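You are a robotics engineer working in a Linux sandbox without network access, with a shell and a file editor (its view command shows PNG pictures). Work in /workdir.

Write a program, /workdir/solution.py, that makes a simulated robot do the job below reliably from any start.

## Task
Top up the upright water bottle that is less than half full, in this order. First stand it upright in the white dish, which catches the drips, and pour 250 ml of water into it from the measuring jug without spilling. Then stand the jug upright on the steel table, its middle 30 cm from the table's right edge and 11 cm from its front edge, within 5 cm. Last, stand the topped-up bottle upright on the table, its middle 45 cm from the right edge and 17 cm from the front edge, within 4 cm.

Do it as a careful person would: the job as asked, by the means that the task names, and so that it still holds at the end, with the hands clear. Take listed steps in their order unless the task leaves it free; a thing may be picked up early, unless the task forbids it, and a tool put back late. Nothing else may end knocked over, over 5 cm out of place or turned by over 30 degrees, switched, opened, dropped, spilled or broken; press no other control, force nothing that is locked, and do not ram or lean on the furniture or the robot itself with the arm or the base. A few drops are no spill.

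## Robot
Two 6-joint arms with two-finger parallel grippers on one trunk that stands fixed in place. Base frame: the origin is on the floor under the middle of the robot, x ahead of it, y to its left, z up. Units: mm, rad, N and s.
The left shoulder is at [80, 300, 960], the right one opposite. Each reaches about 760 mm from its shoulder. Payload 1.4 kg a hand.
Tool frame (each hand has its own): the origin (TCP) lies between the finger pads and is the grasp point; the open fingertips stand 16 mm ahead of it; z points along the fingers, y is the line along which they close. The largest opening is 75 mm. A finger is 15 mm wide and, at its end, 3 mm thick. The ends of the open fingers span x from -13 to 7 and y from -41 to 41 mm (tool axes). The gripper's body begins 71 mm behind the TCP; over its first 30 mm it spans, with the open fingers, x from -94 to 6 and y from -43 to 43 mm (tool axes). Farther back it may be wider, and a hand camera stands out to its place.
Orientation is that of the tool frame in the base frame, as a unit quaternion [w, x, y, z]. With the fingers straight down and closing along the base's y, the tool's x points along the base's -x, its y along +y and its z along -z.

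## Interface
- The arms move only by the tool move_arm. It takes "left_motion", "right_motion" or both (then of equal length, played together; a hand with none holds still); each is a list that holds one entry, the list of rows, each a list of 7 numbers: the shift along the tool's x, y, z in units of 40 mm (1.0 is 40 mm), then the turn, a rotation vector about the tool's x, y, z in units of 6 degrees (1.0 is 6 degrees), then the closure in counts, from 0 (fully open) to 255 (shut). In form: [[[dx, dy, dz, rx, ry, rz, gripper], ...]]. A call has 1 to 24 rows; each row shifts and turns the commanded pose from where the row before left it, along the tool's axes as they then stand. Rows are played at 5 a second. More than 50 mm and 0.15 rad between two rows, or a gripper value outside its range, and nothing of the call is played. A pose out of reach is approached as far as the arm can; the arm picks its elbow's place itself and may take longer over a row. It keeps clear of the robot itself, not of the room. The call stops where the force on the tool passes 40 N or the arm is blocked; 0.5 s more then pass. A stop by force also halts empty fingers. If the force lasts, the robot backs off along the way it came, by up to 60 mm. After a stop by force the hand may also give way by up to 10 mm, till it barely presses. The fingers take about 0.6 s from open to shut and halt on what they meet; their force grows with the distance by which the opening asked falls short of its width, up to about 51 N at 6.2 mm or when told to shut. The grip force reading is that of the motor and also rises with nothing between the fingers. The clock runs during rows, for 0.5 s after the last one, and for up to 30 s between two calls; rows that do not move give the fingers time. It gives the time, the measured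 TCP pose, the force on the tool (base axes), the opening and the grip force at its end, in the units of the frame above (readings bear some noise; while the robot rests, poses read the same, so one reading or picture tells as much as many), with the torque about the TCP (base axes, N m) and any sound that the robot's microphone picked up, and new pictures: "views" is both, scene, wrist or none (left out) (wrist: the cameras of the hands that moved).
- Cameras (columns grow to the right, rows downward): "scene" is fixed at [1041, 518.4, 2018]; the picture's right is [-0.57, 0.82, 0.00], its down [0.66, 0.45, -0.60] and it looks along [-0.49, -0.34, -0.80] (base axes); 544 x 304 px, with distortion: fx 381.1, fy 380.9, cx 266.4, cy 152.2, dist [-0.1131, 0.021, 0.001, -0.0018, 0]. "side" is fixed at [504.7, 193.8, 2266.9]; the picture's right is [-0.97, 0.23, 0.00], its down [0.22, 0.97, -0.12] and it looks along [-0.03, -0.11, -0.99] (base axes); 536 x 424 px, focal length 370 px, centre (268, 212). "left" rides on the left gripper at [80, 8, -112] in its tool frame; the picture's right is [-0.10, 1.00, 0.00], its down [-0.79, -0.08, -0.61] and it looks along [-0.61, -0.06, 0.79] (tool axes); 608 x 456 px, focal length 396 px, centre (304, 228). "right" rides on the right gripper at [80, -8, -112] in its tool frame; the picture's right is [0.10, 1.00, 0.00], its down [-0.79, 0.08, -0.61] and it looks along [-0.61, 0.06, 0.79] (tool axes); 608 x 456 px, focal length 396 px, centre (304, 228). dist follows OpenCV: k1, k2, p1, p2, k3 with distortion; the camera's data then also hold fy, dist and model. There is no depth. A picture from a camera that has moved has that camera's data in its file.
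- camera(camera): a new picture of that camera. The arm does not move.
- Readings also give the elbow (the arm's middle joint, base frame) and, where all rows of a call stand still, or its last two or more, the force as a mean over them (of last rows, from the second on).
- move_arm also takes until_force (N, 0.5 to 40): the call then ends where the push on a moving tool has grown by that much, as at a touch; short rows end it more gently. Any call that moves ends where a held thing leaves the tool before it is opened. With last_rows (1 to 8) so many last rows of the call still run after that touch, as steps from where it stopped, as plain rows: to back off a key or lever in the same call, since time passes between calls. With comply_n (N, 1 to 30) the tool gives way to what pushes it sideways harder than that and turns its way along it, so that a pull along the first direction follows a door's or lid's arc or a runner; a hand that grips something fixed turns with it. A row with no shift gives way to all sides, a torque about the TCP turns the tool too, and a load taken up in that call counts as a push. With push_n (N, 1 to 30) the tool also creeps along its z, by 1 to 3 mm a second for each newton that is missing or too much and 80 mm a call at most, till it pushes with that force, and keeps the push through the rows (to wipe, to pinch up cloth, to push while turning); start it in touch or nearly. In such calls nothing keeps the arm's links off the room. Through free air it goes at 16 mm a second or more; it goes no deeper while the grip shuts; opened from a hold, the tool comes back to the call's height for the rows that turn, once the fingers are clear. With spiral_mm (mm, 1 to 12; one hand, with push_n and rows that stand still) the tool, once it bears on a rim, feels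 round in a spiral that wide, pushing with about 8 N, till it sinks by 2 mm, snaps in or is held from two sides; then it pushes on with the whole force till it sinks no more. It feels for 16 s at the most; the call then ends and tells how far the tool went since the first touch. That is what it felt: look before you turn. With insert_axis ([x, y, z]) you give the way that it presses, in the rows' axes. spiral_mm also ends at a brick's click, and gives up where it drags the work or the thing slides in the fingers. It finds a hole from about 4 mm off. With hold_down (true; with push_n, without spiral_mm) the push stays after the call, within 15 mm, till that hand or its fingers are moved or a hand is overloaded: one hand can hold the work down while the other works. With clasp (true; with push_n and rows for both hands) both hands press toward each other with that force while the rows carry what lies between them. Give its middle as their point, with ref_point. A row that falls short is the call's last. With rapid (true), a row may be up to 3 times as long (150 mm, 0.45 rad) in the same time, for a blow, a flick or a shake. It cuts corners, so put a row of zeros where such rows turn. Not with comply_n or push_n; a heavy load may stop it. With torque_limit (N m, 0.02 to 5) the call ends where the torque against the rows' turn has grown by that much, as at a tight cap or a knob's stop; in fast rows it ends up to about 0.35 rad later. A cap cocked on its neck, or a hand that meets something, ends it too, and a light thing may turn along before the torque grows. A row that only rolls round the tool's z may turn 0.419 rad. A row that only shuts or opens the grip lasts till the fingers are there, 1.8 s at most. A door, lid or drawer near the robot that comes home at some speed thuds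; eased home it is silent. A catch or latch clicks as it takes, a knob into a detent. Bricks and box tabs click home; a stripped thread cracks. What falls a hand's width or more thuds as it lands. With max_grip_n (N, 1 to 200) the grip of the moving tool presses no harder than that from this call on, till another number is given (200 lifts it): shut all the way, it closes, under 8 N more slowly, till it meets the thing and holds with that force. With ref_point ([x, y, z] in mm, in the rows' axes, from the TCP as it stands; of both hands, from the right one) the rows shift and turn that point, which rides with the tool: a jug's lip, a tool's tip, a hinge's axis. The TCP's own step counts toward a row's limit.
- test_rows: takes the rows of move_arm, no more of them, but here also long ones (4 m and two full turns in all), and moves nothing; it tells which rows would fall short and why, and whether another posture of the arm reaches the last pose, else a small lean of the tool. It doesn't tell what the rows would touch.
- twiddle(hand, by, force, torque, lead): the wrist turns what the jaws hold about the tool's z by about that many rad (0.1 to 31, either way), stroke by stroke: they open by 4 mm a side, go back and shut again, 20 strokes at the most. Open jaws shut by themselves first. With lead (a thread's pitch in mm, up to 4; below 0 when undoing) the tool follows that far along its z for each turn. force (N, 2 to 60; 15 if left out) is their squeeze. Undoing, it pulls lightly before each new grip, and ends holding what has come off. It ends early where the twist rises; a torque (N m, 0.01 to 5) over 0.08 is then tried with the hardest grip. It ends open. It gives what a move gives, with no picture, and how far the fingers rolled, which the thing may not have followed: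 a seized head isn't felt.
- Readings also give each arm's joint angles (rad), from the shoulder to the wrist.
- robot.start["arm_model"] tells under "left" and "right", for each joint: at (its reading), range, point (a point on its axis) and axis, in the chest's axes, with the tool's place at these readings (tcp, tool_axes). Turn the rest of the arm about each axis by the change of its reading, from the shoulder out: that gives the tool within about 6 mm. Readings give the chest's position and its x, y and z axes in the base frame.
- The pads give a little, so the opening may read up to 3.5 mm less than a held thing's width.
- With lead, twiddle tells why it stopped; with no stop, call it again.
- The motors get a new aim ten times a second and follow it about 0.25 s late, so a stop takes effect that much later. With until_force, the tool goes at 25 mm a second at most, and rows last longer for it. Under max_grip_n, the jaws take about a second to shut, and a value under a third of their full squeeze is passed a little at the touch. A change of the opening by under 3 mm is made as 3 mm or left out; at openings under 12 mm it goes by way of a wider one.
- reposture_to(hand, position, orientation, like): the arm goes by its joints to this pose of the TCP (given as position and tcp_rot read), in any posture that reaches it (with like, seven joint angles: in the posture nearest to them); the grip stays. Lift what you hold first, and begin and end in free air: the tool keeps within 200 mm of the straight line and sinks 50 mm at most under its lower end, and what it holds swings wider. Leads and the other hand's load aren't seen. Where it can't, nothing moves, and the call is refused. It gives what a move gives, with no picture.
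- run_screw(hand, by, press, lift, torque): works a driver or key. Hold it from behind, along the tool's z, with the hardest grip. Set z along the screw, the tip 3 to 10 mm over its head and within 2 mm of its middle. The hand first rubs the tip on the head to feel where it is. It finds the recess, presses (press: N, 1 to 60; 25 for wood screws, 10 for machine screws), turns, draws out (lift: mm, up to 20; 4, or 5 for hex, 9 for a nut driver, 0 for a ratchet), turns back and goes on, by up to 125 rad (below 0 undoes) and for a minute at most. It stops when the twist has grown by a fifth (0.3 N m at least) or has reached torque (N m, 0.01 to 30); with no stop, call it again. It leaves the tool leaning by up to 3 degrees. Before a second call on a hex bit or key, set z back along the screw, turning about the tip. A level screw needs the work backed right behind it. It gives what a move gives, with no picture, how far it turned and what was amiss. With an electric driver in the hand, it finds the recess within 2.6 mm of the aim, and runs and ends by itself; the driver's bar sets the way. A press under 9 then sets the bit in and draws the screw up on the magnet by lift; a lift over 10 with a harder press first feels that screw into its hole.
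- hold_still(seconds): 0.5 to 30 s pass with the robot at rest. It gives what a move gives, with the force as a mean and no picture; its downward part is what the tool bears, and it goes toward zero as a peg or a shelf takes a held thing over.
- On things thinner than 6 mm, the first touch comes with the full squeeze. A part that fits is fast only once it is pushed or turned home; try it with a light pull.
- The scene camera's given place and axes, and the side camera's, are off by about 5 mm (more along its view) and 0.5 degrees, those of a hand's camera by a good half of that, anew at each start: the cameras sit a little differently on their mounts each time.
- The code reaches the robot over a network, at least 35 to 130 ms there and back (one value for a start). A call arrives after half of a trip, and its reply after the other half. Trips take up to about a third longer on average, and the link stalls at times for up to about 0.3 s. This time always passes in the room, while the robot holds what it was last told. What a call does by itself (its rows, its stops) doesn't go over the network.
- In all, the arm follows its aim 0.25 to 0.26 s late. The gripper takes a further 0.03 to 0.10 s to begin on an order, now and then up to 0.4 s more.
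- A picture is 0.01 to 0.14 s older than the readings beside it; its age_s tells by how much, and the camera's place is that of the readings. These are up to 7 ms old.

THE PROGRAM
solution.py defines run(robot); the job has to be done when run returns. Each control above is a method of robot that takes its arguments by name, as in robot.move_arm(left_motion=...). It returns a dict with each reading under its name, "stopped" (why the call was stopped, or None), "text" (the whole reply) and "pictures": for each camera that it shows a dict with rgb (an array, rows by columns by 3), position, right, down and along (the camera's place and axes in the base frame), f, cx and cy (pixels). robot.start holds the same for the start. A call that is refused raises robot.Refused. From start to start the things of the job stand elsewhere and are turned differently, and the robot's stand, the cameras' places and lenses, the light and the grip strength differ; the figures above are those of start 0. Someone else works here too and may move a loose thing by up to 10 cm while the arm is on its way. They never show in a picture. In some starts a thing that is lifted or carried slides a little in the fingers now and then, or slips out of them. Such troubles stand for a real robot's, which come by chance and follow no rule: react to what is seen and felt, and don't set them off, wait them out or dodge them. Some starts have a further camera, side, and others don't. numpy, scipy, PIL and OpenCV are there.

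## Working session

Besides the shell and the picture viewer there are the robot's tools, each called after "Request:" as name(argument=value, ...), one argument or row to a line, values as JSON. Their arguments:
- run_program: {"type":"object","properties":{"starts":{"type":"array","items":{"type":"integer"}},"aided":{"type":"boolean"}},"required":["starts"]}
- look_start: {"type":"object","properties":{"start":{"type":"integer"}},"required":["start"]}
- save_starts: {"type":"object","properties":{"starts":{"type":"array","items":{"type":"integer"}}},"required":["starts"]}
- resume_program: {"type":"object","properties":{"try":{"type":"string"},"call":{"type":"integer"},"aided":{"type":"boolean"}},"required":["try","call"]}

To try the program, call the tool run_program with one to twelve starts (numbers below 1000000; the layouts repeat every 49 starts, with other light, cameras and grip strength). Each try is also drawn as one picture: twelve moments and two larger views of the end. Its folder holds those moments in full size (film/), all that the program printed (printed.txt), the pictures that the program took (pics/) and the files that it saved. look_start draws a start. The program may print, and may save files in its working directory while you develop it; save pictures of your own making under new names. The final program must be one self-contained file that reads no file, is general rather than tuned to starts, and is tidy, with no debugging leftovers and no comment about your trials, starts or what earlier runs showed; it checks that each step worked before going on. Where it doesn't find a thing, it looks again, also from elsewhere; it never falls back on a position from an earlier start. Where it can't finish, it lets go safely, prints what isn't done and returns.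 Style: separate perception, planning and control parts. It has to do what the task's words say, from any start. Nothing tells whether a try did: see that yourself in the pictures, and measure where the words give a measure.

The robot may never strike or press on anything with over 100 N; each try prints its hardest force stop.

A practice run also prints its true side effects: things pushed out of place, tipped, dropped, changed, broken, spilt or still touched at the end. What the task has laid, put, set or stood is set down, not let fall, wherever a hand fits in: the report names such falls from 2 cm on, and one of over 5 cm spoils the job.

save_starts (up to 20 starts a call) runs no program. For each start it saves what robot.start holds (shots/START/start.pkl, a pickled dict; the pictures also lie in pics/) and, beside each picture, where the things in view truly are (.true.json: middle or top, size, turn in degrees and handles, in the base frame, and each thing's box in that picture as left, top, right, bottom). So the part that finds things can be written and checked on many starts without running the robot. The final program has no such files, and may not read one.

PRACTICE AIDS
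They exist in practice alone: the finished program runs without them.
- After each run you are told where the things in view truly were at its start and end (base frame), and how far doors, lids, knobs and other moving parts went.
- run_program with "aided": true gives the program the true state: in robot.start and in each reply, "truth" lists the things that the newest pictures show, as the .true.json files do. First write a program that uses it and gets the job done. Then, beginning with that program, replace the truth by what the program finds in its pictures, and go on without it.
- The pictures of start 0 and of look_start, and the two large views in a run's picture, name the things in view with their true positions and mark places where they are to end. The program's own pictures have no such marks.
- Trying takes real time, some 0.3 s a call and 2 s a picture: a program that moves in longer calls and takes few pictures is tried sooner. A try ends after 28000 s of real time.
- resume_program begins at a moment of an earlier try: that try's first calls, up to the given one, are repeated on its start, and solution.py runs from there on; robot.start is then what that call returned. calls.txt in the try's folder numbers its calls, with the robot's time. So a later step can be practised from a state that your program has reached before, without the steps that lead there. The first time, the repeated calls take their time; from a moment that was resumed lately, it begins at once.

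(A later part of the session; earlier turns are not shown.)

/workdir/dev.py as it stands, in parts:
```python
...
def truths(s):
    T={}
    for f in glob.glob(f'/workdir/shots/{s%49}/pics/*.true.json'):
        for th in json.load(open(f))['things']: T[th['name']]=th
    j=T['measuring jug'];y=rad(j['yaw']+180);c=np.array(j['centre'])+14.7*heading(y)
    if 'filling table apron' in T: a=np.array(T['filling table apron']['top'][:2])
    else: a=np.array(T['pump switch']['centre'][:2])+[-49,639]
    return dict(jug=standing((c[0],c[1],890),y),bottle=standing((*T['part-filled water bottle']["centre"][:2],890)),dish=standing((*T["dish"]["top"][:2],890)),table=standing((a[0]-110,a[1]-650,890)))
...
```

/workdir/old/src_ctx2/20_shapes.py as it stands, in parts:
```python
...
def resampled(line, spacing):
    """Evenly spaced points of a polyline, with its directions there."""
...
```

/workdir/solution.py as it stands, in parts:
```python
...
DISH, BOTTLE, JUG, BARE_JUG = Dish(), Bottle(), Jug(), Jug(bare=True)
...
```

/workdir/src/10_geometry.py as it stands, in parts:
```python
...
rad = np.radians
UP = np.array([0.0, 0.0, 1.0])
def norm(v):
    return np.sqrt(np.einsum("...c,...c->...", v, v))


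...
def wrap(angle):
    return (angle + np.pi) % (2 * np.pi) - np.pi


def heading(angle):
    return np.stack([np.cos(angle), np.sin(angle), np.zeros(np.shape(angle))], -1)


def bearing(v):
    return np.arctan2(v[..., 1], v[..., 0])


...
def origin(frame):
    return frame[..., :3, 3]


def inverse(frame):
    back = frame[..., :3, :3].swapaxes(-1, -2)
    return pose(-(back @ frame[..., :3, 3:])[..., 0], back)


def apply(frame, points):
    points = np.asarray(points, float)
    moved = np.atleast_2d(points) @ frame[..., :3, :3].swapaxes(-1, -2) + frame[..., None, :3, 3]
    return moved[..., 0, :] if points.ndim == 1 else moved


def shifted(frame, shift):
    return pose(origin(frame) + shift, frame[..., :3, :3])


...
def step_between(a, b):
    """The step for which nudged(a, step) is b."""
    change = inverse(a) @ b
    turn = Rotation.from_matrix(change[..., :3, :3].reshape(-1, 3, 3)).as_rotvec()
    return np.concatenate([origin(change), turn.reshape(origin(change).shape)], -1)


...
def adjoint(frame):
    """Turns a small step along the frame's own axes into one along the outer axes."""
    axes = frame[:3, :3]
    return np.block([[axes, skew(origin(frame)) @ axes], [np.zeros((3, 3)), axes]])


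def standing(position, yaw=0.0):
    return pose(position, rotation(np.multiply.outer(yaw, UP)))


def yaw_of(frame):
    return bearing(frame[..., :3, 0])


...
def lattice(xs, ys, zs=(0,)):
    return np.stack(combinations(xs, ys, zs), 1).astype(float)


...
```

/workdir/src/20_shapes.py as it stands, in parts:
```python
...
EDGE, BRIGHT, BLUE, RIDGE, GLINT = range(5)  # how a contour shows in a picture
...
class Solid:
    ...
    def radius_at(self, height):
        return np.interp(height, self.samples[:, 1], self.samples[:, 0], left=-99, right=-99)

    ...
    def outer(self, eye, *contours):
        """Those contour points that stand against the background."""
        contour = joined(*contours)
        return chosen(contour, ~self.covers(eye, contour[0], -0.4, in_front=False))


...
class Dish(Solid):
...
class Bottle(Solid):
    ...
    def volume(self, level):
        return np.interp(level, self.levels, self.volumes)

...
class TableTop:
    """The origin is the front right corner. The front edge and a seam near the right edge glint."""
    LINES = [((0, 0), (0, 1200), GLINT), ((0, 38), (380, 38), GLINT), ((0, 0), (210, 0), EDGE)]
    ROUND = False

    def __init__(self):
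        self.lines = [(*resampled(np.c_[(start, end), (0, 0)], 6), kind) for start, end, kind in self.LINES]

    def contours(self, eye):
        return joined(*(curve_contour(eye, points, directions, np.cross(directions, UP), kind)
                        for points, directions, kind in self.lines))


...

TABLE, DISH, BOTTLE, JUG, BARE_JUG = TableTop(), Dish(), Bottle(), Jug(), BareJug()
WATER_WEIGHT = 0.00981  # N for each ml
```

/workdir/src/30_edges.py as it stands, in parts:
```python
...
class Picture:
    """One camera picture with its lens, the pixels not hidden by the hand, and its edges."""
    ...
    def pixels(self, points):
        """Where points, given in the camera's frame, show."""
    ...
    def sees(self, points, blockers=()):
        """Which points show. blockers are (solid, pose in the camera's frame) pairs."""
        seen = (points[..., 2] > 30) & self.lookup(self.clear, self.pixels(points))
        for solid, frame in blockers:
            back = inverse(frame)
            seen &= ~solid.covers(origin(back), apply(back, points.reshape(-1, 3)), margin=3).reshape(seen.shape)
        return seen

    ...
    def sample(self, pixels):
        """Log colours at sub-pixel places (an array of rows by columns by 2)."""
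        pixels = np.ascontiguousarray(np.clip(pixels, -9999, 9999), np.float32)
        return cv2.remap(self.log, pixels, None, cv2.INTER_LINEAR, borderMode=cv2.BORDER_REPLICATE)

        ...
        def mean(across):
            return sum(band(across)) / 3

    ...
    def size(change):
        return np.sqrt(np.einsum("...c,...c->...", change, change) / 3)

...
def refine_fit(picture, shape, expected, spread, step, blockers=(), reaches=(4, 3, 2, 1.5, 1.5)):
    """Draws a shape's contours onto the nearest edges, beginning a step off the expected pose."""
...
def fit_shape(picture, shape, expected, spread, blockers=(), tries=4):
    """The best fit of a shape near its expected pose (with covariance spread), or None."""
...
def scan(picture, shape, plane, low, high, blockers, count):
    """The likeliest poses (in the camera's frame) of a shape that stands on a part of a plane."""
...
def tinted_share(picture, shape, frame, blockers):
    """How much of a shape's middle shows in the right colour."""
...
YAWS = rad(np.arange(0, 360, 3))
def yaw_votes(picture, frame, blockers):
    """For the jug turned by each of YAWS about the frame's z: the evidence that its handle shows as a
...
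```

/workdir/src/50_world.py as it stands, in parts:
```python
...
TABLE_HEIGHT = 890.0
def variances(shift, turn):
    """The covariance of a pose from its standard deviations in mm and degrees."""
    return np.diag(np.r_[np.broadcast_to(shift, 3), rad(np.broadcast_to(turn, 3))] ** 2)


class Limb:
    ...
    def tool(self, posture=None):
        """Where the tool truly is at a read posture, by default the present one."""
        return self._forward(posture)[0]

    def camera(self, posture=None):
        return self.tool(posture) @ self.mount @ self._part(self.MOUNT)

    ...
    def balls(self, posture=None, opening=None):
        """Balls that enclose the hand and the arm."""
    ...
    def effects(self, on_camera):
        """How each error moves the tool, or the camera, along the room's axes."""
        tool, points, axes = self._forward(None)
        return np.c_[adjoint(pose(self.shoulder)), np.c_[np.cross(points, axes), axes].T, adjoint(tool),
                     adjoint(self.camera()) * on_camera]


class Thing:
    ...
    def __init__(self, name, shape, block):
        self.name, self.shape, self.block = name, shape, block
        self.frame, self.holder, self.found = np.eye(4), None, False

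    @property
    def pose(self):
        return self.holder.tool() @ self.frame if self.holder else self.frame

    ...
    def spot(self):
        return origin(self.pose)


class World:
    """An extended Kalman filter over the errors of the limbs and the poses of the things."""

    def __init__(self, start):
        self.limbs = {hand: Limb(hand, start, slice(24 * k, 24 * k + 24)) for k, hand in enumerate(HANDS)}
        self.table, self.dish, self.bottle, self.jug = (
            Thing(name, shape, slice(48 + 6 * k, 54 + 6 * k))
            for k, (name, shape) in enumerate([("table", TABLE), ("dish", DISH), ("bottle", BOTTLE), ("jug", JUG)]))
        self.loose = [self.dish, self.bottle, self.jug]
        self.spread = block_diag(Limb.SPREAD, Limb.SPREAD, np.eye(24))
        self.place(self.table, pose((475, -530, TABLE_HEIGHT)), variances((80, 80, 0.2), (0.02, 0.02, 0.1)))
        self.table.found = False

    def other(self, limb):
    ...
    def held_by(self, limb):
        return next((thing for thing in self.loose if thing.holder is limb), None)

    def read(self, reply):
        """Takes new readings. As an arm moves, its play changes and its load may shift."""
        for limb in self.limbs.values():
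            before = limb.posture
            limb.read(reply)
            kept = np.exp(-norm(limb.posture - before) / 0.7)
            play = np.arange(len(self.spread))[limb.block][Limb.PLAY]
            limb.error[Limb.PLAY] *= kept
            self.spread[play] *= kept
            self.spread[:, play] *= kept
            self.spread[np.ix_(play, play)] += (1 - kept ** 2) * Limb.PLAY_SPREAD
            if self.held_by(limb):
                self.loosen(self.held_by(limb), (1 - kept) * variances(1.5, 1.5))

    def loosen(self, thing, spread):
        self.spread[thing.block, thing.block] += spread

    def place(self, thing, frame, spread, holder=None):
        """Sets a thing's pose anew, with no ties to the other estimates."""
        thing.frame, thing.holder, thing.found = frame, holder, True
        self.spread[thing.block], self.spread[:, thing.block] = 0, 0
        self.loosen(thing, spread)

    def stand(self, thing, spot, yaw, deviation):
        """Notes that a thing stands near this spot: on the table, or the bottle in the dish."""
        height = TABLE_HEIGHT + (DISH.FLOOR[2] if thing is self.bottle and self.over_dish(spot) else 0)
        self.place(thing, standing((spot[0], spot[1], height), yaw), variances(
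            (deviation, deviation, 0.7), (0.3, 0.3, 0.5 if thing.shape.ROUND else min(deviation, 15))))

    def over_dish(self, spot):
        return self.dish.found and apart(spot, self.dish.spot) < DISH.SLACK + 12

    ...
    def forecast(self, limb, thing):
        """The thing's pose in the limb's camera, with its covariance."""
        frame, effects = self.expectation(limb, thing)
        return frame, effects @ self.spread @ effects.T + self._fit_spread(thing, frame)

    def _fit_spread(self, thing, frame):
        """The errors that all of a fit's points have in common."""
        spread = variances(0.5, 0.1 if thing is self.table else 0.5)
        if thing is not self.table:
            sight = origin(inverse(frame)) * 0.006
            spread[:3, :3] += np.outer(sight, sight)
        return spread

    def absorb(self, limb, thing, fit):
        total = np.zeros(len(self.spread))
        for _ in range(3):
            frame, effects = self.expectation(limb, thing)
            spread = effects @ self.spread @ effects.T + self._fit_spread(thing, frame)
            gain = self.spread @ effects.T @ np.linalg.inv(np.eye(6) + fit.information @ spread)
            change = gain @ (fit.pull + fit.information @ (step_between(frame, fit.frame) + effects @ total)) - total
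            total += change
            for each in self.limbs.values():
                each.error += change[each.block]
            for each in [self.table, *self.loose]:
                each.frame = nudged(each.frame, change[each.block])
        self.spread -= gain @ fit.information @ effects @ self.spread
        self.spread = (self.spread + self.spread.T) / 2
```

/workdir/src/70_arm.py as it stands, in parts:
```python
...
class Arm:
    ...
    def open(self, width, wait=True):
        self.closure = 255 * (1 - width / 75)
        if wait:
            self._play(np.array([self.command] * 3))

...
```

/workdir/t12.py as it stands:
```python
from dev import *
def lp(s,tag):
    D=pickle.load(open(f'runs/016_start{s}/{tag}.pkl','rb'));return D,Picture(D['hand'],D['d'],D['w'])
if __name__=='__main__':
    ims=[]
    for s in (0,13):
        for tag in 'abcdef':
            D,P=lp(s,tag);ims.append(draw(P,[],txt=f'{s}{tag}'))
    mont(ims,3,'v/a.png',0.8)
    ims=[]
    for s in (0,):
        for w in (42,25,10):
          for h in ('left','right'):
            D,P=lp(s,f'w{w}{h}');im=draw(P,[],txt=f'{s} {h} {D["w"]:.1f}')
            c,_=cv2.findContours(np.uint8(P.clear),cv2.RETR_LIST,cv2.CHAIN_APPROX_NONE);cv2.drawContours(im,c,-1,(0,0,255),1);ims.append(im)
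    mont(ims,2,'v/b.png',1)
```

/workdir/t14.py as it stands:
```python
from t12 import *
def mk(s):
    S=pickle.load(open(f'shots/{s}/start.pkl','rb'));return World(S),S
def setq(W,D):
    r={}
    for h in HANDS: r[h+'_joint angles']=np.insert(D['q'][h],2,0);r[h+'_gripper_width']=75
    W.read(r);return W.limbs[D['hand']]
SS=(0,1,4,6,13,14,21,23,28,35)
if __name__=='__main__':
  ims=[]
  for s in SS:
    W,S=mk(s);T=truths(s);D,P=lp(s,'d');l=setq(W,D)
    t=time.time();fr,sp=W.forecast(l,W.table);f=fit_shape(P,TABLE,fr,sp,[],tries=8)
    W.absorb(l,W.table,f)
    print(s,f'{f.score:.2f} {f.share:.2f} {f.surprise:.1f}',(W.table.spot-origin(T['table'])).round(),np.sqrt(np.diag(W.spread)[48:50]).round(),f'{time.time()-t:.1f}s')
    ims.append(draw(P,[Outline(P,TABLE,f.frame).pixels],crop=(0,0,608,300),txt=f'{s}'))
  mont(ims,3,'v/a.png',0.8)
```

View /workdir/v/a.png

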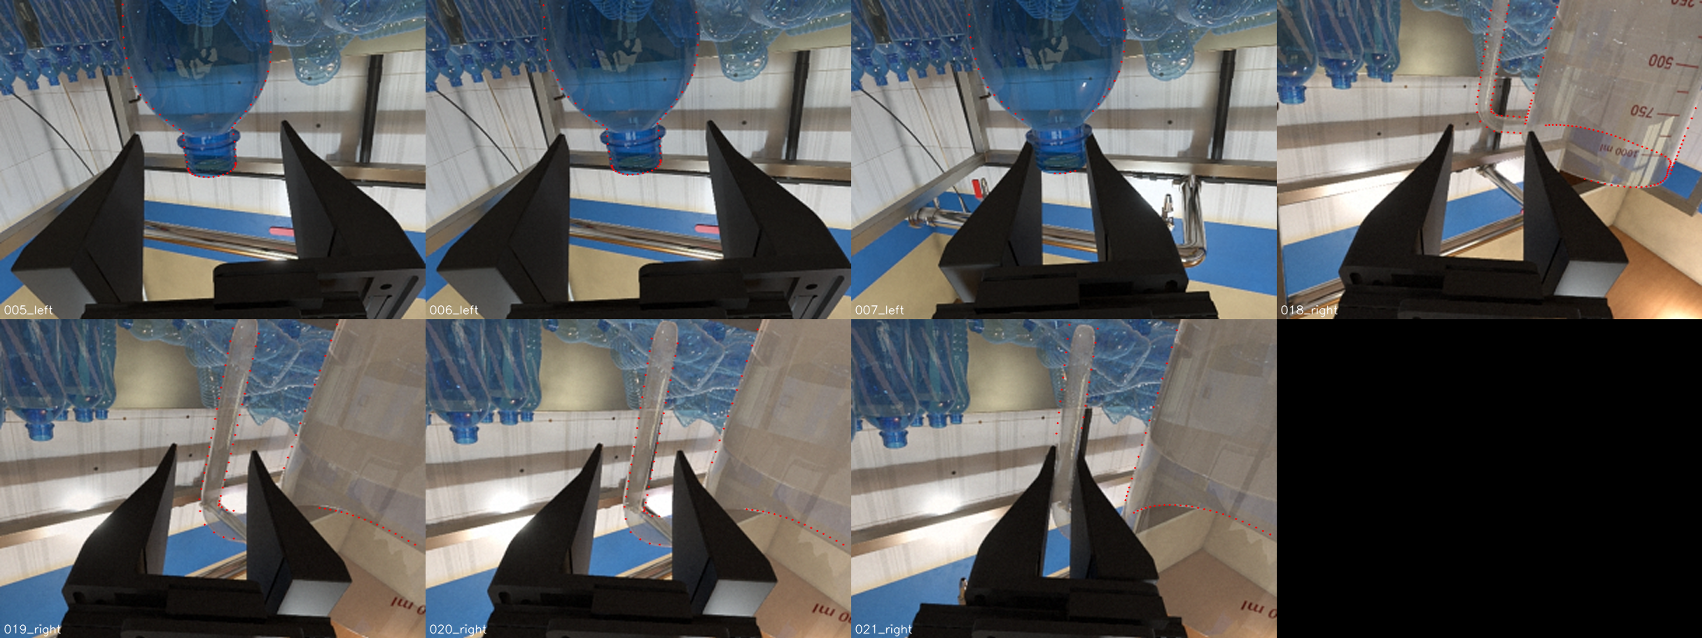

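```bash
cd /workdir; cat > src/55_lookout.py <<'E'
WORK_LOW, WORK_HIGH = np.array([10.0, 70.0, 0.0]), np.array([310.0, 850.0, 0.0])  # from the table's corner


def rating(fit):
    return fit.score * min(fit.share / 0.7, 1) ** 0.5 if fit else -1


class Gauge:
    """Reads the water level in the bottle. The water shows lighter up to the far edge of its surface."""
    LEVELS = np.arange(12.0, 212.0)
    ARC = rad(np.arange(-50, 51, 5))

    def __init__(self):
        self.votes = np.zeros(len(self.LEVELS))
        self.first = self.level = None
        self.arcs = self.reference = self.reference_level = None

    def _arcs(self, frame):
        """For each level, the edge of the surface that shows uppermost."""
        eye = origin(inverse(frame))
        angles = bearing(eye) + np.pi * (eye[2] > self.LEVELS)[:, None] + self.ARC
        radii = BOTTLE.radius_at(self.LEVELS) - BOTTLE.WALL
        return apply(frame, heading(angles) * radii[:, None, None] + self.LEVELS[:, None, None] * UP)

    @staticmethod
    def _lightness(picture, arcs):
        return picture.sample(picture.pixels(arcs))[..., :2].mean(-1)

    @staticmethod
    def _steps(lightness):
        """How much lighter it is just below each level than just above."""
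        kernel = np.r_[np.ones(5), 0, -np.ones(5)][:, None] / 5
        return cv2.filter2D(lightness, -1, kernel, borderType=cv2.BORDER_REPLICATE)

    def note(self, picture, frame, blockers):
        """Counts one more picture toward the level before pouring."""
        if self.first is None:
            arcs = self._arcs(frame)
            seen = cv2.erode(np.uint8(picture.sees(arcs, blockers)), np.ones((11, 1)))
            self.votes += np.median(self._steps(self._lightness(picture, arcs)) * seen, 1)
            self.level = self.LEVELS[np.argmax(self.votes * (self.LEVELS < 170))]

    def start(self, picture, frame):
        """Takes the picture that later ones from the same place are compared with."""
        self.first = self.level if self.first is None else self.first
        self.arcs, self.reference_level = self._arcs(frame), self.level
        self.reference = picture

    def read(self, picture):
        exposure = np.median((picture.log - self.reference.log)[::4, ::4, :2][picture.clear[::4, ::4]])
        change = self._lightness(picture, self.arcs) - self._lightness(self.reference, self.arcs) - exposure
        amounts = np.abs(np.median(change, 1))
        above = self.LEVELS > self.reference_level
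        votes = np.cumsum((np.minimum(amounts, 0.14) - 0.07) * above) + 5 * self._steps(amounts[:, None])[:, 0] * above
        near = (self.LEVELS >= max(self.level - 12, self.reference_level)) & (self.LEVELS < self.level + 25)
        best = np.argmax(np.where(near, votes, -np.inf))
        self.level = self.LEVELS[best] if votes[best] > 0.3 else self.LEVELS[near][0]

    @property
    def poured(self):
        return 0.0 if self.first is None else BOTTLE.volume(self.level) - BOTTLE.volume(self.first)


class Lookout:
    """Brings the world up to date with pictures from the hand cameras."""
    FAIR = {"table": 0.26, "dish": 0.28, "bottle": 0.2, "jug": 0.17}  # scores of a fit that is believed
    NEW = {"dish": 0.36, "bottle": 0.29, "jug": 0.23}  # ratings of one in a new place
    SURE = {"dish": 0.45, "bottle": 0.33, "jug": 0.3}  # and of one that needs no search for a better
    NUDGE = 130.0  # how far from its place a thing is sought again
    STARTLING = 4.5  # standard deviations

    def __init__(self, robot, world):
        self.robot, self.world, self.gauge = robot, world, Gauge()
        self.yaw_votes = np.zeros(len(YAWS))

    def picture(self, limb, scale=1.0):
        return Picture(limb.hand, self.robot.camera(camera=limb.hand)["pictures"][limb.hand], limb.opening, scale)

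    def look(self, limb, things):
        """Takes a picture and tells which of the things it shows."""
        picture = self.picture(limb)
        self.track(limb, picture, self.world.table, tries=2 if self.world.table.sure else 8)
        return [thing for thing in things if self.locate(limb, picture, thing)]

    def glance(self, limb, thing):
        """A look at what lies right before the limb's own fingers."""
        return self.track(limb, self.picture(limb, 0.5), thing)

    def track(self, limb, picture, thing, tries=3):
        """Refines a thing's pose where it is expected. Tells whether it was seen there."""
        fit = self._fit_in_place(limb, picture, thing, thing.shape, tries)
        if not fit or fit.score < self.FAIR[thing.name] or fit.surprise > self.STARTLING:
            return False
        self.world.absorb(limb, thing, fit)
        if thing is self.world.table:
            thing.sighted(origin(limb.camera()), anew=not thing.found)
        return True

    def locate(self, limb, picture, thing):
        """Like track, but also finds a thing that is new, has been moved or has slid in the fingers."""
        world = self.world
        if thing.found and picture.sees(apply(inverse(limb.camera()) @ thing.pose, thing.shape.skin)).mean() < 0.35:
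            return False
        shape = BARE_JUG if thing is world.jug and not thing.holder else thing.shape
        fit = self._fit_in_place(limb, picture, thing, shape, 3) if thing.found else None
        anew = bool(fit) and fit.surprise > self.STARTLING
        if anew or rating(fit) < self.SURE[thing.name]:
            other = self._fit_slid(limb, picture, thing) if thing.holder else self._search(limb, picture, thing, shape)
            if rating(other) > max(rating(fit) + 0.05, self.NEW[thing.name]) and self._differ(fit, other):
                fit, anew = other, True
        if rating(fit) < (self.NEW if anew else self.FAIR)[thing.name]:
            return False
        if anew:
            self._restart(limb, thing, fit)
        if shape is BARE_JUG:
            fit = self._turned_fit(limb, picture, fit)
        world.absorb(limb, thing, fit)
        thing.sighted(origin(limb.camera()), anew)
        if thing is world.bottle:
            self.gauge.note(picture, inverse(limb.camera()) @ thing.pose, self._blockers(limb, thing))
        return True

    @staticmethod
    def _differ(fit, other):
        return not fit or norm(step_between(fit.frame, other.frame) * (1, 1, 1, 70, 70, 0)) > 5

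    def _blockers(self, limb, thing):
        world, back = self.world, inverse(limb.camera())
        opaque = [other for other in (world.dish, world.bottle) if other.found and other is not thing]
        return [(world.other(limb).balls(), back)] + [(other.shape, back @ other.pose) for other in opaque]

    def _fit_in_place(self, limb, picture, thing, shape, tries):
        """With no tries, the contours are only drawn to the nearest edges."""
        frame, spread = self.world.forecast(limb, thing)
        blockers = self._blockers(limb, thing)
        if not tries:
            return refine_fit(picture, shape, frame, spread, np.zeros(6), blockers)
        return fit_shape(picture, shape, frame, spread, blockers, tries)

    def _fit_slid(self, limb, picture, thing):
        frame, spread = self.world.forecast(limb, thing)
        return fit_shape(picture, thing.shape, frame, spread + thing.slide(3), self._blockers(limb, thing), tries=5)

    def _search(self, limb, picture, thing, shape):
        world, blockers = self.world, self._blockers(limb, thing)
        low, high = world.table.spot + WORK_LOW, world.table.spot + WORK_HIGH
        if thing.found:
            low, high = np.maximum(low, thing.spot - self.NUDGE), np.minimum(high, thing.spot + self.NUDGE)
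        turn = np.degrees(np.sqrt(np.linalg.eigvalsh(world.forecast(limb, world.table)[1][3:, 3:]).max()))
        fits = []
        for frame in scan(picture, shape, inverse(limb.camera()) @ pose(UP * TABLE_HEIGHT), low, high, blockers, 4):
            spread = variances(3, (turn, turn, 0.1))
            spread[:3, :3] += np.outer(*[origin(inverse(frame)) * 0.02] * 2)
            fit = fit_shape(picture, shape, frame, spread, blockers, tries=2)
            if fit and fit.share > 0.55 and tinted_share(picture, shape, fit.frame, blockers) > 0.8:
                fits.append(fit)
        return max(fits, key=rating, default=None)

    def _restart(self, limb, thing, fit):
        """Lets go of the earlier estimate of a thing's pose."""
        if thing.holder:
            self.world.loosen(thing, thing.slide(3))
            return
        frame = limb.camera() @ fit.frame
        if thing is self.world.jug:
            thing.shape, self.yaw_votes = BARE_JUG, 0 * self.yaw_votes
        self.world.stand(thing, origin(frame), yaw_of(frame), 40)

    def _turned_fit(self, limb, picture, fit):
        """The fit of the whole jug from that of its body, once the pictures tell how it is turned."""
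        jug = self.world.jug
        unturned = fit.frame @ standing((0, 0, 0), -yaw_of(limb.camera() @ fit.frame))
        if jug.shape is JUG and not jug.sure:
            self.yaw_votes = 0.25 * (np.abs(wrap(YAWS - yaw_of(jug.pose))) < rad(15))
        self.yaw_votes = 0.7 * self.yaw_votes + yaw_votes(picture, unturned, self._blockers(limb, jug))
        yaw = YAWS[np.argmax(self.yaw_votes)]
        lead = self.yaw_votes.max() - self.yaw_votes[np.abs(wrap(YAWS - yaw)) > rad(24)].max()
        if lead > 0.3 and (jug.shape is BARE_JUG or abs(wrap(yaw - yaw_of(jug.pose))) > rad(10)):
            jug.shape = JUG
            self.world.turn(jug, yaw, 4)
        body = fit._replace(frame=unturned @ standing((0, 0, 0), yaw_of(jug.pose)))
        frame, spread = self.world.forecast(limb, jug)
        return refine_fit(picture, jug.shape, frame, spread, step_between(frame, body.frame),
                          self._blockers(limb, jug)) or fit


E
python3 - <<'E'
def sub(p,a,b,n=1):
    s=open(p).read();assert a in s,(p,a);open(p,'w').write(s.replace(a,b,n))
p='/workdir/src/50_world.py'
sub(p,'''        self.frame, self.holder, self.found = np.eye(4), None, False
''','''        self.frame, self.holder = np.eye(4), None
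        self.found = self.sure = False
        self.first_eye = None  # from where it was found, till a look from elsewhere confirms it
''')
sub(p,'''        return origin(self.pose)

''','''        return origin(self.pose)

    def sighted(self, eye, anew):
        if anew and not self.holder:
            self.found, self.sure, self.first_eye = True, False, eye
        elif self.shape is not BARE_JUG and (self.first_eye is None or norm(eye - self.first_eye) > 80):
            self.sure, self.first_eye = True, None

    def slide(self, size):
        """The covariance of a held thing's slide, which turns it about the fingers."""
        lever = adjoint(inverse(self.frame))
        return size ** 2 * lever @ variances((2.5, 0.5, 2.5), (1.2, 2.2, 2)) @ lever.T

''')
sub(p,'''        self.place(self.table, pose((475, -530, TABLE_HEIGHT)), variances((80, 80, 0.2), (0.02, 0.02, 0.1)))
        self.table.found = False
''','''        self.clock = start["clock"]
        self.forget_table()

    def forget_table(self):
        self.place(self.table, pose((475, -530, TABLE_HEIGHT)), variances((80, 80, 0.2), (0.02, 0.02, 0.1)))
        self.table.found = False
''')
sub(p,'''        for limb in self.limbs.values():
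            before = limb.posture
''','''        self.clock = reply["clock"]
        for limb in self.limbs.values():
            before = limb.posture
''')
sub(p,'''                self.loosen(self.held_by(limb), (1 - kept) * variances(1.5, 1.5))''','''                self.loosen(self.held_by(limb), (1 - kept) * self.held_by(limb).slide(0.7))''')
sub(p,'''        thing.frame, thing.holder, thing.found = frame, holder, True
''','''        thing.frame, thing.holder, thing.found, thing.sure = frame, holder, True, holder is not None
''')
sub(p,'''    def over_dish(self, spot):''','''    def turn(self, thing, yaw, deviation):
        """Notes how a standing thing is turned."""
        change = standing((0, 0, 0), yaw - yaw_of(thing.frame))
        thing.frame = thing.frame @ change
        self.spread[thing.block] = adjoint(change).T @ self.spread[thing.block]
        self.spread[:, thing.block] = self.spread[:, thing.block] @ adjoint(change)
        self.loosen(thing, variances(0, (0, 0, deviation)))

    def attach(self, thing, limb, pinched):
        """Notes that the fingers have shut on a thing, with this point of it midway between them."""
        frame = inverse(limb.tool()) @ thing.pose
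        self.place(thing, shifted(frame, apply(frame, pinched) * (0, -1, 0)), variances(0.5, 0.5), limb)
        self.loosen(thing, thing.slide(1))

    def over_dish(self, spot):''')
sub(p,'''    def _fit_spread(self, thing, frame):
        """The errors that all of a fit's points have in common."""
''','''    def _fit_spread(self, thing, frame, share=1.0):
        """The errors that all of a fit's points have in common; the distance is told by the size."""
''')
sub(p,"sight = origin(inverse(frame)) * 0.006","sight = origin(inverse(frame)) * 0.006 / max(share, 0.4) ** 2")
sub(p,'''            spread = effects @ self.spread @ effects.T + self._fit_spread(thing, frame)
            gain''','''            spread = effects @ self.spread @ effects.T + self._fit_spread(thing, frame, fit.share)
            gain''')
sub(p,'("jug", JUG)]','("jug", BARE_JUG)]')
sub('/workdir/t14.py',"    W.read(r)","    r['clock']=0;W.read(r)")
E
cat > t15.py <<'E'
from t14 import *
def err(W,T,t):
    e=t.spot-origin(T[t.name]);return f'{t.name[0]}{"!" if t.sure else ""}({e[0]:.0f},{e[1]:.0f}'+(f',{np.degrees(wrap(yaw_of(t.pose)-yaw_of(T["jug"]))):.0f}d)' if t.shape is JUG else ')')
for s in map(int,sys.argv[1:]) if len(sys.argv)>1 else SS:
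    W,S=mk(s);T=truths(s);LO=Lookout(None,W);ab=[];old=W.absorb
    W.absorb=lambda l,t,f:(old(l,t,f),ab.append((t,f)))
    for tag in 'dbecf':
        D,P=lp(s,tag);l=setq(W,D);t=time.time();LO.picture=lambda l:P;ab.clear()
        LO.look(l,W.loose if tag!='d' else [])
        print(f'{s}{tag}',*[f'{err(W,T,t)} {f.score:.2f}/{f.share:.1f} s{f.surprise:.1f} |' for t,f in ab],LO.gauge.level,f'{time.time()-t:.1f}s')
    print('   final',*[err(W,T,t) for t in [W.table]+W.loose if t.found])
E
timeout 550 python3 t15.py
```

```text
0d t(-16,13) 0.45/0.4 s1.0 | None 0.2s
0b t!(-12,10) 0.76/0.1 s1.0 | j(-14,-6,-2d) 0.38/0.9 s1.6 | None 2.2s
0e t!(-12,8) 0.61/0.2 s0.9 | d(-12,-1) 0.63/0.9 s2.5 | b(-1,7) 0.40/1.0 s1.7 | 69.0 1.3s
0c t!(-8,5) 0.37/0.4 s0.5 | d!(-9,-2) 0.50/1.0 s0.4 | b!(-6,-1) 0.41/0.6 s4.1 | j!(-10,-0,-1d) 0.33/0.8 s1.3 | 71.0 1.0s
0f t!(-9,4) 0.35/0.5 s2.2 | d!(-9,-2) 0.67/0.6 s0.7 | j!(-10,-1,-1d) 0.37/1.0 s0.7 | 71.0 0.6s
   final t!(-9,4) d!(-9,-2) b!(-7,-1) j!(-10,-1,-1d)
1d t(-21,1) 0.51/0.3 s2.7 | None 0.2s
1b t!(-15,5) 0.54/0.5 s1.7 | d(-15,-2) 0.59/1.0 s1.5 | j(-20,-4,3d) 0.29/1.0 s1.5 | None 2.3s
1e t!(-7,4) 0.37/0.4 s1.6 | d!(-6,-2) 0.55/1.0 s1.2 | b(-5,-1) 0.43/0.9 s0.4 | j!(-10,-3,2d) 0.32/0.5 s1.2 | 74.0 1.7s
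1c t!(-3,9) 0.35/0.6 s2.3 | d!(-3,3) 0.46/1.0 s1.3 | b!(-1,4) 0.33/1.0 s0.7 | j(2,2) 0.29/0.8 s1.4 | 74.0 1.4s
1f t!(-2,8) 0.42/0.7 s1.3 | j(2,4,-3d) 0.37/0.7 s2.0 | 74.0 1.0s
   final t!(-2,8) d!(-1,3) b!(0,4) j(2,4,-3d)
4d t(1,-2) 0.46/0.5 s2.3 | None 0.2s
4b t!(2,-0) 0.76/0.1 s0.3 | j(-1,3,1d) 0.32/1.0 s0.3 | None 2.3s
4e t!(2,1) 0.51/0.3 s0.9 | b(-1,-3) 0.42/1.0 s0.5 | 74.0 1.3s
4c t!(1,-5) 0.35/0.4 s1.9 | b(7,44) 0.29/0.9 s4.3 | j(-11,85) 0.13/1.0 s0.9 | 74.0 1.7s
4f 74.0 1.1s
   final t!(1,-5) b(7,44) j(-11,85)
6d t(-26,5) 0.49/0.3 s1.8 | None 0.3s
6b t!(-14,5) 0.54/0.5 s2.3 | d(-19,-8) 0.56/0.7 s1.5 | j(-18,-3,-8d) 0.25/1.0 s2.4 | None 2.2s
6e t!(-6,5) 0.64/0.1 s0.2 | d!(-8,-3) 0.56/1.0 s1.9 | b(-5,-3) 0.33/1.0 s1.2 | j!(-6,-1,-2d) 0.30/0.6 s3.5 | 73.0 1.4s
6c t!(-6,10) 0.38/0.6 s1.7 | d!(-7,3) 0.57/1.0 s1.9 | b!(-6,3) 0.40/0.6 s1.1 | 73.0 0.6s
6f t!(-6,10) 0.37/0.5 s1.3 | d!(-7,4) 0.61/0.9 s1.0 | j!(-7,5,-1d) 0.25/1.0 s1.7 | 73.0 0.8s
   final t!(-6,10) d!(-7,4) b!(-5,4) j!(-7,5,-1d)
13d t(-6,11) 0.46/0.5 s1.8 | None 0.2s
13b t!(-6,8) 0.81/0.1 s0.9 | d(-7,-4) 0.69/0.9 s0.4 | j(-8,-5,-0d) 0.37/1.0 s1.0 | None 1.9s
13e t!(-7,1) 0.69/0.2 s1.1 | d!(-8,-3) 0.63/0.7 s0.8 | b(-7,-3) 0.46/1.0 s1.2 | 73.0 0.8s
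13c t!(-5,-8) 0.31/0.4 s2.4 | b(-10,67) 0.33/0.9 s3.4 | 73.0 1.6s
13f d(5,76) 0.52/1.0 s5.2 | b(0,74) 0.43/0.6 s3.2 | j(13,87,6d) 0.23/1.0 s1.1 | 73.0 1.2s
   final t!(1,-21) d(5,76) b(0,74) j(13,87,6d)
14d t(-14,6) 0.50/0.4 s1.8 | None 0.2s
14b t!(0,10) 0.56/0.3 s0.9 | d(-1,2) 0.63/1.0 s1.3 | j(-2,2,1d) 0.27/1.0 s1.1 | None 2.3s
14e t!(3,9) 0.52/0.2 s0.3 | d!(2,1) 0.53/1.0 s0.9 | b(4,2) 0.36/1.0 s0.9 | j!(1,1,0d) 0.34/0.4 s0.7 | 73.0 1.5s
14c t!(2,9) 0.36/0.6 s1.5 | d!(1,1) 0.53/1.0 s0.9 | b!(2,2) 0.38/0.7 s0.7 | j!(1,2,0d) 0.39/0.5 s0.5 | 73.0 0.7s
14f t!(2,10) 0.39/0.5 s1.0 | d!(1,2) 0.69/0.6 s0.6 | j!(1,2,0d) 0.35/1.0 s0.9 | 73.0 0.4s
   final t!(2,10) d!(1,2) b!(2,2) j!(1,2,0d)
21d t(5,2) 0.43/0.5 s1.1 | None 0.2s
21b t!(-5,-11) 0.70/0.1 s0.8 | d(-4,-1) 0.60/0.6 s2.7 | j(-3,-0,-5d) 0.28/1.0 s1.2 | None 2.1s
21e t!(-9,-10) 0.63/0.2 s1.7 | d!(-10,-2) 0.51/1.0 s0.7 | b(-9,-1) 0.40/0.8 s0.6 | 73.0 0.9s
21c t!(-12,4) 0.28/0.4 s0.6 | d!(-12,-6) 0.55/1.0 s2.4 | b!(-12,-5) 0.32/1.0 s1.4 | j!(-14,-6,-5d) 0.30/1.0 s3.5 | 73.0 1.4s
21f d!(-11,-6) 0.56/1.0 s1.1 | j!(-14,-6,-4d) 0.43/1.0 s0.7 | 73.0 1.0s
   final t!(-11,4) d!(-11,-6) b!(-11,-5) j!(-14,-6,-4d)
23d t(-26,-1) 0.27/0.4 s1.3 | None 0.2s
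23b t!(-27,8) 0.69/0.4 s3.2 | None 1.9s
23e None 2.1s
23c t!(-9,8) 0.29/0.5 s2.7 | d(-8,3) 0.63/0.6 s1.5 | b(-8,3) 0.43/0.8 s0.7 | j(-9,3,-1d) 0.42/0.9 s0.9 | 74.0 2.3s
23f t!(-7,8) 0.42/0.4 s1.2 | j(-6,4,-1d) 0.44/0.9 s1.2 | 74.0 0.3s
   final t!(-7,8) d(-5,4) b(-5,4) j(-6,4,-1d)
28d t(-7,7) 0.51/0.4 s1.4 | None 0.2s
28b t!(-19,3) 0.47/0.7 s1.9 | d(-21,-8) 0.40/1.0 s2.5 | b(145,-124) 0.30/0.7 s0.3 | 62.0 2.4s
28e t!(-14,3) 0.50/0.4 s0.5 | d!(-16,-6) 0.60/1.0 s1.4 | 62.0 1.0s
28c t!(-12,4) 0.36/0.6 s1.9 | d!(-13,-5) 0.60/1.0 s0.9 | j(-14,-4) 0.43/0.7 s0.8 | 62.0 1.5s
28f t!(-12,4) 0.32/0.8 s0.3 | d!(-13,-4) 0.60/1.0 s1.0 | j!(-14,-3,2d) 0.29/1.0 s0.8 | 62.0 0.9s
   final t!(-12,4) d!(-13,-4) b(149,-124) j!(-14,-3,2d)
35d t(-19,3) 0.50/0.4 s1.6 | None 0.2s
35b t!(-15,1) 0.51/0.5 s1.9 | d(-15,-5) 0.60/1.0 s1.2 | j(-18,-7,-1d) 0.27/0.9 s0.9 | None 2.3s
35e t!(-16,2) 0.70/0.1 s0.3 | d!(-16,-4) 0.58/1.0 s0.6 | b(-16,-4) 0.38/1.0 s1.2 | j!(-17,-5,-0d) 0.36/0.6 s1.8 | 74.0 1.1s
35c t!(-12,4) 0.28/0.7 s1.4 | d!(-12,-2) 0.53/1.0 s1.4 | b!(-12,-2) 0.40/0.7 s1.1 | 74.0 1.1s
35f t!(-11,4) 0.41/0.5 s1.4 | d!(-11,-2) 0.67/0.4 s0.6 | j!(-11,-3,-0d) 0.29/0.9 s1.0 | 74.0 0.8s
   final t!(-11,4) d!(-11,-2) b!(-11,-2) j!(-11,-3,-0d)
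```

```bash
cd /workdir; python3 - <<'E'
def sub(p,a,b,n=1):
    s=open(p).read();assert a in s,(p,a);open(p,'w').write(s.replace(a,b,n))
p='/workdir/src/55_lookout.py'
s=open(p).read();a=s.index('    def look(self');b=s.index('    def _blockers')
s=s[:a]+'''    def find_table(self, limb):
        """Seeks the table's front right corner. Tells whether it was seen."""
        world, picture = self.world, self.picture(limb)
        frame, spread = world.forecast(limb, world.table)
        spread[:2, :2] /= 4
        fit = max((fit_shape(picture, CORNER, frame @ pose(offset), spread, self._blockers(limb, world.table))
                   for offset in lattice((-60, 0, 60), (-60, 0, 60))), key=rating)
        if rating(fit) > self.NEW["table"]:
            world.absorb(limb, world.table, fit)
            world.table.found = True
        return world.table.found

    def look(self, limb, things):
        """Takes a picture and tells which of the things it shows. Known ones go first, for they tell
        where the camera is."""
        picture = self.picture(limb)
        known, new = ([thing for thing in things if thing.found == found] for found in (True, False))
        seen = [thing for thing in known if self.locate(limb, picture, thing)]
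        self.track(limb, picture, self.world.table)
        return seen + [thing for thing in new if self.locate(limb, picture, thing)]

    def glance(self, limb, thing):
        """A look at what lies right before the limb's own fingers."""
        return self.track(limb, self.picture(limb, 0.5), thing)

    def track(self, limb, picture, thing, tries=3):
        """Refines a thing's pose where it is expected. Tells whether it was seen there."""
        fit = self._fit_in_place(limb, picture, thing, thing.shape, tries)
        if not fit or fit.score < self.FAIR[thing.name] or fit.surprise > self.STARTLING:
            return False
        self.world.absorb(limb, thing, fit)
        return True

    def locate(self, limb, picture, thing):
        """Like track, but also finds a thing that is new, has been moved or has slid in the fingers."""
        world = self.world
        if thing.sure and picture.sees(apply(inverse(limb.camera()) @ thing.pose, thing.shape.skin)).mean() < 0.35:
            return False
        shape = BARE_JUG if thing is world.jug and not thing.holder else thing.shape
        fit = self._fit_in_place(limb, picture, thing, shape, 3) if thing.found else None
        anew = bool(fit) and fit.surprise > self.STARTLING
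        if anew or rating(fit) < self.SURE[thing.name]:
            other = self._fit_slid(limb, picture, thing) if thing.holder else self._search(limb, picture, thing, shape)
            if rating(other) > max(rating(fit) + 0.03, self.NEW[thing.name]):
                fit = self._refit(limb, picture, thing, shape, other) if thing.found else None
                anew = rating(fit) < rating(other) - 0.04 or fit.surprise > self.STARTLING
                fit = other if anew else fit
        if rating(fit) < (self.NEW if anew else self.FAIR)[thing.name]:
            return False
        if anew:
            self._restart(limb, thing, fit)
        if shape is BARE_JUG:
            self._find_handle(limb, picture, fit)
            fit = self._refit(limb, picture, thing, thing.shape, fit, level=True) or fit
        world.absorb(limb, thing, fit)
        thing.sighted(origin(limb.camera()), anew)
        if thing is world.bottle and thing.sure:
            self.gauge.note(picture, inverse(limb.camera()) @ thing.pose, self._blockers(limb, thing))
        return True

'''+s[b:]
s=s.replace('''    def _fit_slid(self''','''    def _refit(self, limb, picture, thing, shape, fit, level=False):
        """A fit once more, under the present estimate. A round thing's turn is taken from that."""
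        frame, spread = self.world.forecast(limb, thing)
        turn = standing((0, 0, 0), yaw_of(inverse(fit.frame) @ frame) if level or shape.ROUND else 0.0)
        return refine_fit(picture, shape, frame, spread, step_between(frame, fit.frame @ turn),
                          self._blockers(limb, thing))

    def _fit_slid(self''')
s=s.replace('''        if thing.found:
            low, high''','''        if thing.found and thing.first_eye is None:
            low, high''')
a=s.index('    def _turned_fit')
s=s[:a]+'''    def _find_handle(self, limb, picture, fit):
        """Notes how the standing jug is turned, once the pictures of it agree on that."""
        jug = self.world.jug
        if jug.shape is JUG and not jug.sure:
            self.yaw_votes = 0.25 * (np.abs(wrap(YAWS - yaw_of(jug.pose))) < rad(15))
        unturned = fit.frame @ standing((0, 0, 0), -yaw_of(limb.camera() @ fit.frame))
        self.yaw_votes = 0.7 * self.yaw_votes + yaw_votes(picture, unturned, self._blockers(limb, jug))
        yaw = YAWS[np.argmax(self.yaw_votes)]
        lead = self.yaw_votes.max() - self.yaw_votes[np.abs(wrap(YAWS - yaw)) > rad(24)].max()
        if lead > 0.3 and (jug.shape is BARE_JUG or abs(wrap(yaw - yaw_of(jug.pose))) > rad(10)):
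            jug.shape = JUG
            self.world.turn(jug, yaw, 5)


'''
s=s.replace('NEW = {"dish"','NEW = {"table": 0.33, "dish"')
s=s.replace("self.votes += np.median(self._steps(self._lightness(picture, arcs)) * seen, 1)","self.votes += np.median(self._steps(self._lightness(picture, arcs)) * seen, 1) / norm(origin(frame)) ** 2")
open(p,'w').write(s)
p='/workdir/src/20_shapes.py'
sub(p,'''    LINES = [((0, 0), (0, 1200), GLINT), ((0, 38), (380, 38), GLINT), ((0, 0), (210, 0), EDGE)]
    ROUND = False

    def __init__(self):
        self.lines = [(*resampled(np.c_[(start, end), (0, 0)], 6), kind) for start, end, kind in self.LINES]
''','''    ROUND = False

    def __init__(self, width):
        lines = [((0, 0), (0, width), GLINT), ((0, 38), (250, 38), GLINT), ((0, 0), (210, 0), EDGE)]
        self.lines = [(*resampled(np.c_[(start, end), (0, 0)], 6), kind) for start, end, kind in lines]
''')
sub(p,"TABLE, DISH, BOTTLE, JUG, BARE_JUG = TableTop(), Dish()","TABLE, CORNER = TableTop(1200), TableTop(250)\nDISH, BOTTLE, JUG, BARE_JUG = Dish()")
p='/workdir/src/50_world.py'
sub(p,'''        self.clock = start["clock"]
        self.forget_table()

    def forget_table(self):
''','''        self.clock = start["clock"]
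''')
sub('/workdir/t15.py',"LO.look(l,W.loose if tag!='d' else [])","LO.look(l,W.loose) if tag!='d' else LO.find_table(l)")
E
timeout 550 python3 t15.py
```

```text
0d t(-14,15) 0.46/0.9 s2.0 | None 1.0s
0b t(-12,11) 0.75/0.1 s1.0 | j(-14,-5,-1d) 0.39/0.9 s1.3 | None 1.9s
0e t(-12,8) 0.61/0.2 s0.9 | d(-13,-1) 0.63/0.9 s0.4 | b(-2,6) 0.40/1.0 s1.2 | None 2.3s
0c d!(-9,-2) 0.50/1.0 s0.5 | b!(-6,-1) 0.41/0.6 s3.8 | j!(-10,-1,1d) 0.39/0.8 s1.6 | t(-9,5) 0.44/0.4 s1.7 | 74.0 0.9s
0f d!(-9,-2) 0.67/0.6 s1.9 | j!(-11,-1,1d) 0.36/1.0 s1.1 | t(-9,4) 0.41/0.5 s1.0 | 74.0 0.6s
   final t(-9,4) d!(-9,-2) b!(-7,-1) j!(-11,-1,1d)
1d t(-21,1) 0.52/0.7 s3.1 | None 1.2s
1b t(-15,7) 0.54/0.5 s1.7 | d(-16,2) 0.59/1.0 s1.3 | j(-21,-1,3d) 0.29/1.0 s1.6 | None 2.2s
1e d!(-6,-0) 0.55/1.0 s2.1 | j!(-9,-1,2d) 0.34/0.5 s1.3 | t(-6,5) 0.48/0.3 s1.0 | b(-5,0) 0.43/0.9 s0.5 | None 2.0s
1c d!(-3,5) 0.47/1.0 s2.2 | b!(-2,5) 0.33/1.0 s0.8 | j(2,4) 0.30/0.8 s1.4 | t(-3,10) 0.34/0.6 s1.2 | 74.0 1.8s
1f j!(-1,7,-0d) 0.34/0.7 s2.2 | t(-2,11) 0.44/0.6 s2.6 | 74.0 0.4s
   final t(-2,11) d!(-2,6) b!(-1,7) j!(-1,7,-0d)
4d t(-3,-5) 0.51/1.0 s3.1 | None 0.9s
4b t(7,3) 0.76/0.1 s0.4 | j(14,13,-5d) 0.29/1.0 s1.1 | None 2.1s
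4e j!(11,2,-4d) 0.61/0.1 s2.2 | t(10,-1) 0.51/0.3 s1.7 | b(9,4) 0.42/1.0 s0.9 | None 1.9s
4c b!(6,2) 0.34/0.8 s2.2 | j!(8,0,-4d) 0.17/1.0 s1.0 | t(8,1) 0.37/0.4 s1.7 | 160.0 1.5s
4f b!(7,3) 0.29/0.4 s1.0 | j!(10,1,-4d) 0.26/1.0 s1.1 | t(9,1) 0.36/0.5 s1.5 | 160.0 1.7s
   final t(9,1) b!(7,3) j!(10,1,-4d)
6d t(-25,1) 0.51/0.7 s2.5 | None 0.9s
6b t(-13,6) 0.57/0.5 s2.3 | d(-18,-5) 0.56/0.7 s1.2 | j(-18,-2,-7d) 0.26/1.0 s2.4 | None 2.3s
6e d!(-7,-2) 0.56/1.0 s1.8 | j!(-6,-0,-2d) 0.32/0.6 s3.3 | t(-5,5) 0.64/0.2 s0.4 | b(-4,-2) 0.33/1.0 s0.8 | None 1.8s
6c d!(-7,4) 0.57/1.0 s2.1 | b!(-5,3) 0.41/0.6 s1.1 | t(-5,10) 0.38/0.6 s1.4 | 74.0 0.6s
6f d!(-6,5) 0.61/0.9 s1.0 | j!(-6,6,-0d) 0.26/1.0 s1.7 | t(-6,11) 0.38/0.5 s0.8 | 74.0 0.9s
   final t(-6,11) d!(-6,5) b!(-5,5) j!(-6,6,-0d)
13d t(-5,12) 0.44/1.0 s2.1 | None 0.9s
13b t(-10,5) 0.81/0.1 s0.6 | d(-12,-4) 0.69/0.9 s0.6 | j(-13,-5,0d) 0.37/1.0 s0.9 | None 2.2s
13e d!(-13,-4) 0.64/0.7 s0.9 | j!(-15,-5,0d) 0.33/0.4 s0.8 | t(-12,-0) 0.69/0.2 s0.4 | b(-12,-4) 0.45/1.0 s0.7 | None 1.8s
13c d!(-6,-1) 0.60/1.0 s3.4 | b!(-5,-1) 0.37/0.9 s1.8 | j!(-7,-2,0d) 0.33/0.7 s1.0 | t(-5,0) 0.39/0.4 s1.1 | 38.0 1.2s
13f d!(-5,-1) 0.59/1.0 s1.7 | b!(-4,-1) 0.44/0.6 s0.5 | j!(-6,-2,0d) 0.32/1.0 s0.9 | 74.0 0.7s
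   final t(-4,0) d!(-5,-1) b!(-4,-1) j!(-6,-2,0d)
14d t(-13,6) 0.50/1.0 s3.2 | None 1.0s
14b t(-1,11) 0.59/0.3 s0.9 | d(-2,4) 0.62/1.0 s1.3 | j(-3,3,1d) 0.27/1.0 s1.1 | None 2.5s
14e d!(3,2) 0.53/1.0 s1.0 | j!(4,2,-0d) 0.32/0.4 s1.8 | t(3,9) 0.48/0.1 s1.1 | b(5,3) 0.36/1.0 s1.3 | None 2.0s
14c d!(1,2) 0.53/1.0 s1.5 | b!(2,2) 0.38/0.7 s0.8 | j!(2,2,-0d) 0.38/0.5 s1.2 | t(2,9) 0.40/0.5 s0.8 | 74.0 0.8s
14f d!(2,2) 0.69/0.6 s0.7 | j!(2,3,-0d) 0.35/1.0 s1.3 | t(2,10) 0.41/0.5 s1.2 | 74.0 0.6s
   final t(2,10) d!(2,2) b!(3,2) j!(2,3,-0d)
21d t(2,2) 0.43/1.0 s1.4 | None 1.3s
21b t(-7,-10) 0.70/0.1 s0.9 | d(-7,-0) 0.63/0.6 s2.4 | j(-5,1,-6d) 0.28/1.0 s1.1 | None 2.7s
21e d!(-11,-2) 0.51/1.0 s1.1 | t(-10,-9) 0.64/0.2 s1.2 | b(-10,-1) 0.40/0.8 s0.5 | None 1.7s
21c d!(-11,1) 0.57/1.0 s1.2 | b!(-11,1) 0.33/1.0 s1.0 | j!(-11,1,-5d) 0.30/1.0 s1.1 | t(-11,-7) 0.28/0.4 s1.2 | 73.0 1.9s
21f d!(-12,-2) 0.57/1.0 s1.1 | j!(-12,-1,-5d) 0.42/1.0 s0.8 | t(-11,-4) 0.27/0.6 s1.5 | 73.0 1.1s
   final t(-11,-4) d!(-12,-2) b!(-12,-1) j!(-12,-1,-5d)
23d t(-28,8) 0.54/0.8 s2.8 | None 1.0s
23b t(-30,15) 0.40/0.4 s2.5 | None 2.0s
23e None 2.5s
23c t(-11,13) 0.33/0.5 s2.7 | d(-10,9) 0.63/0.6 s1.4 | b(-11,9) 0.43/0.8 s0.5 | j(-4,4,-3d) 0.38/0.9 s0.9 | None 2.5s
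23f j(-3,6,-2d) 0.39/0.9 s1.5 | t(-9,13) 0.43/0.4 s1.5 | None 1.9s
   final t(-9,13) d(-8,10) b(-8,9) j(-3,6,-2d)
28d t(-6,10) 0.50/1.0 s1.7 | None 1.0s
28b t(-20,3) 0.49/0.6 s1.9 | d(-23,-10) 0.40/1.0 s2.4 | b(143,-127) 0.31/0.7 s0.3 | None 2.9s
28e d!(-16,-6) 0.60/1.0 s1.6 | b(-14,-6) 0.45/1.0 s0.6 | t(-15,4) 0.49/0.4 s0.3 | None 1.9s
28c d!(-13,-5) 0.61/1.0 s1.8 | b!(-12,-5) 0.40/0.8 s0.7 | t(-13,4) 0.39/0.6 s0.8 | j(-14,-4) 0.43/0.7 s0.7 | 74.0 1.5s
28f d!(-13,-4) 0.61/1.0 s0.8 | b!(-11,-4) 0.45/0.5 s0.5 | j!(-14,-3,2d) 0.30/1.0 s0.6 | t(-12,4) 0.34/0.8 s0.8 | 74.0 0.9s
   final t(-12,4) d!(-13,-4) b!(-11,-4) j!(-14,-3,2d)
35d t(-3,-2) 0.55/1.0 s2.3 | None 1.0s
35b t(-12,-9) 0.49/0.4 s0.7 | d(-14,-8) 0.59/1.0 s1.5 | j(-15,-10,-1d) 0.26/0.9 s0.9 | None 3.5s
35e d!(-15,-6) 0.58/1.0 s1.3 | j!(-17,-7,-1d) 0.37/0.6 s1.5 | t(-15,-6) 0.71/0.1 s0.6 | b(-15,-6) 0.37/1.0 s0.7 | None 2.2s
35c d!(-12,-4) 0.53/1.0 s1.5 | b!(-11,-4) 0.39/0.7 s1.4 | j(-19,3,-0d) 0.29/0.6 s1.0 | t(-11,-4) 0.32/0.6 s1.3 | 73.0 1.2s
35f d!(-11,-4) 0.69/0.4 s0.6 | j!(-16,-1,-0d) 0.26/0.9 s2.1 | t(-11,-4) 0.38/0.5 s1.0 | 73.0 1.1s
   final t(-11,-4) d!(-11,-4) b!(-11,-5) j!(-16,-1,-0d)
```

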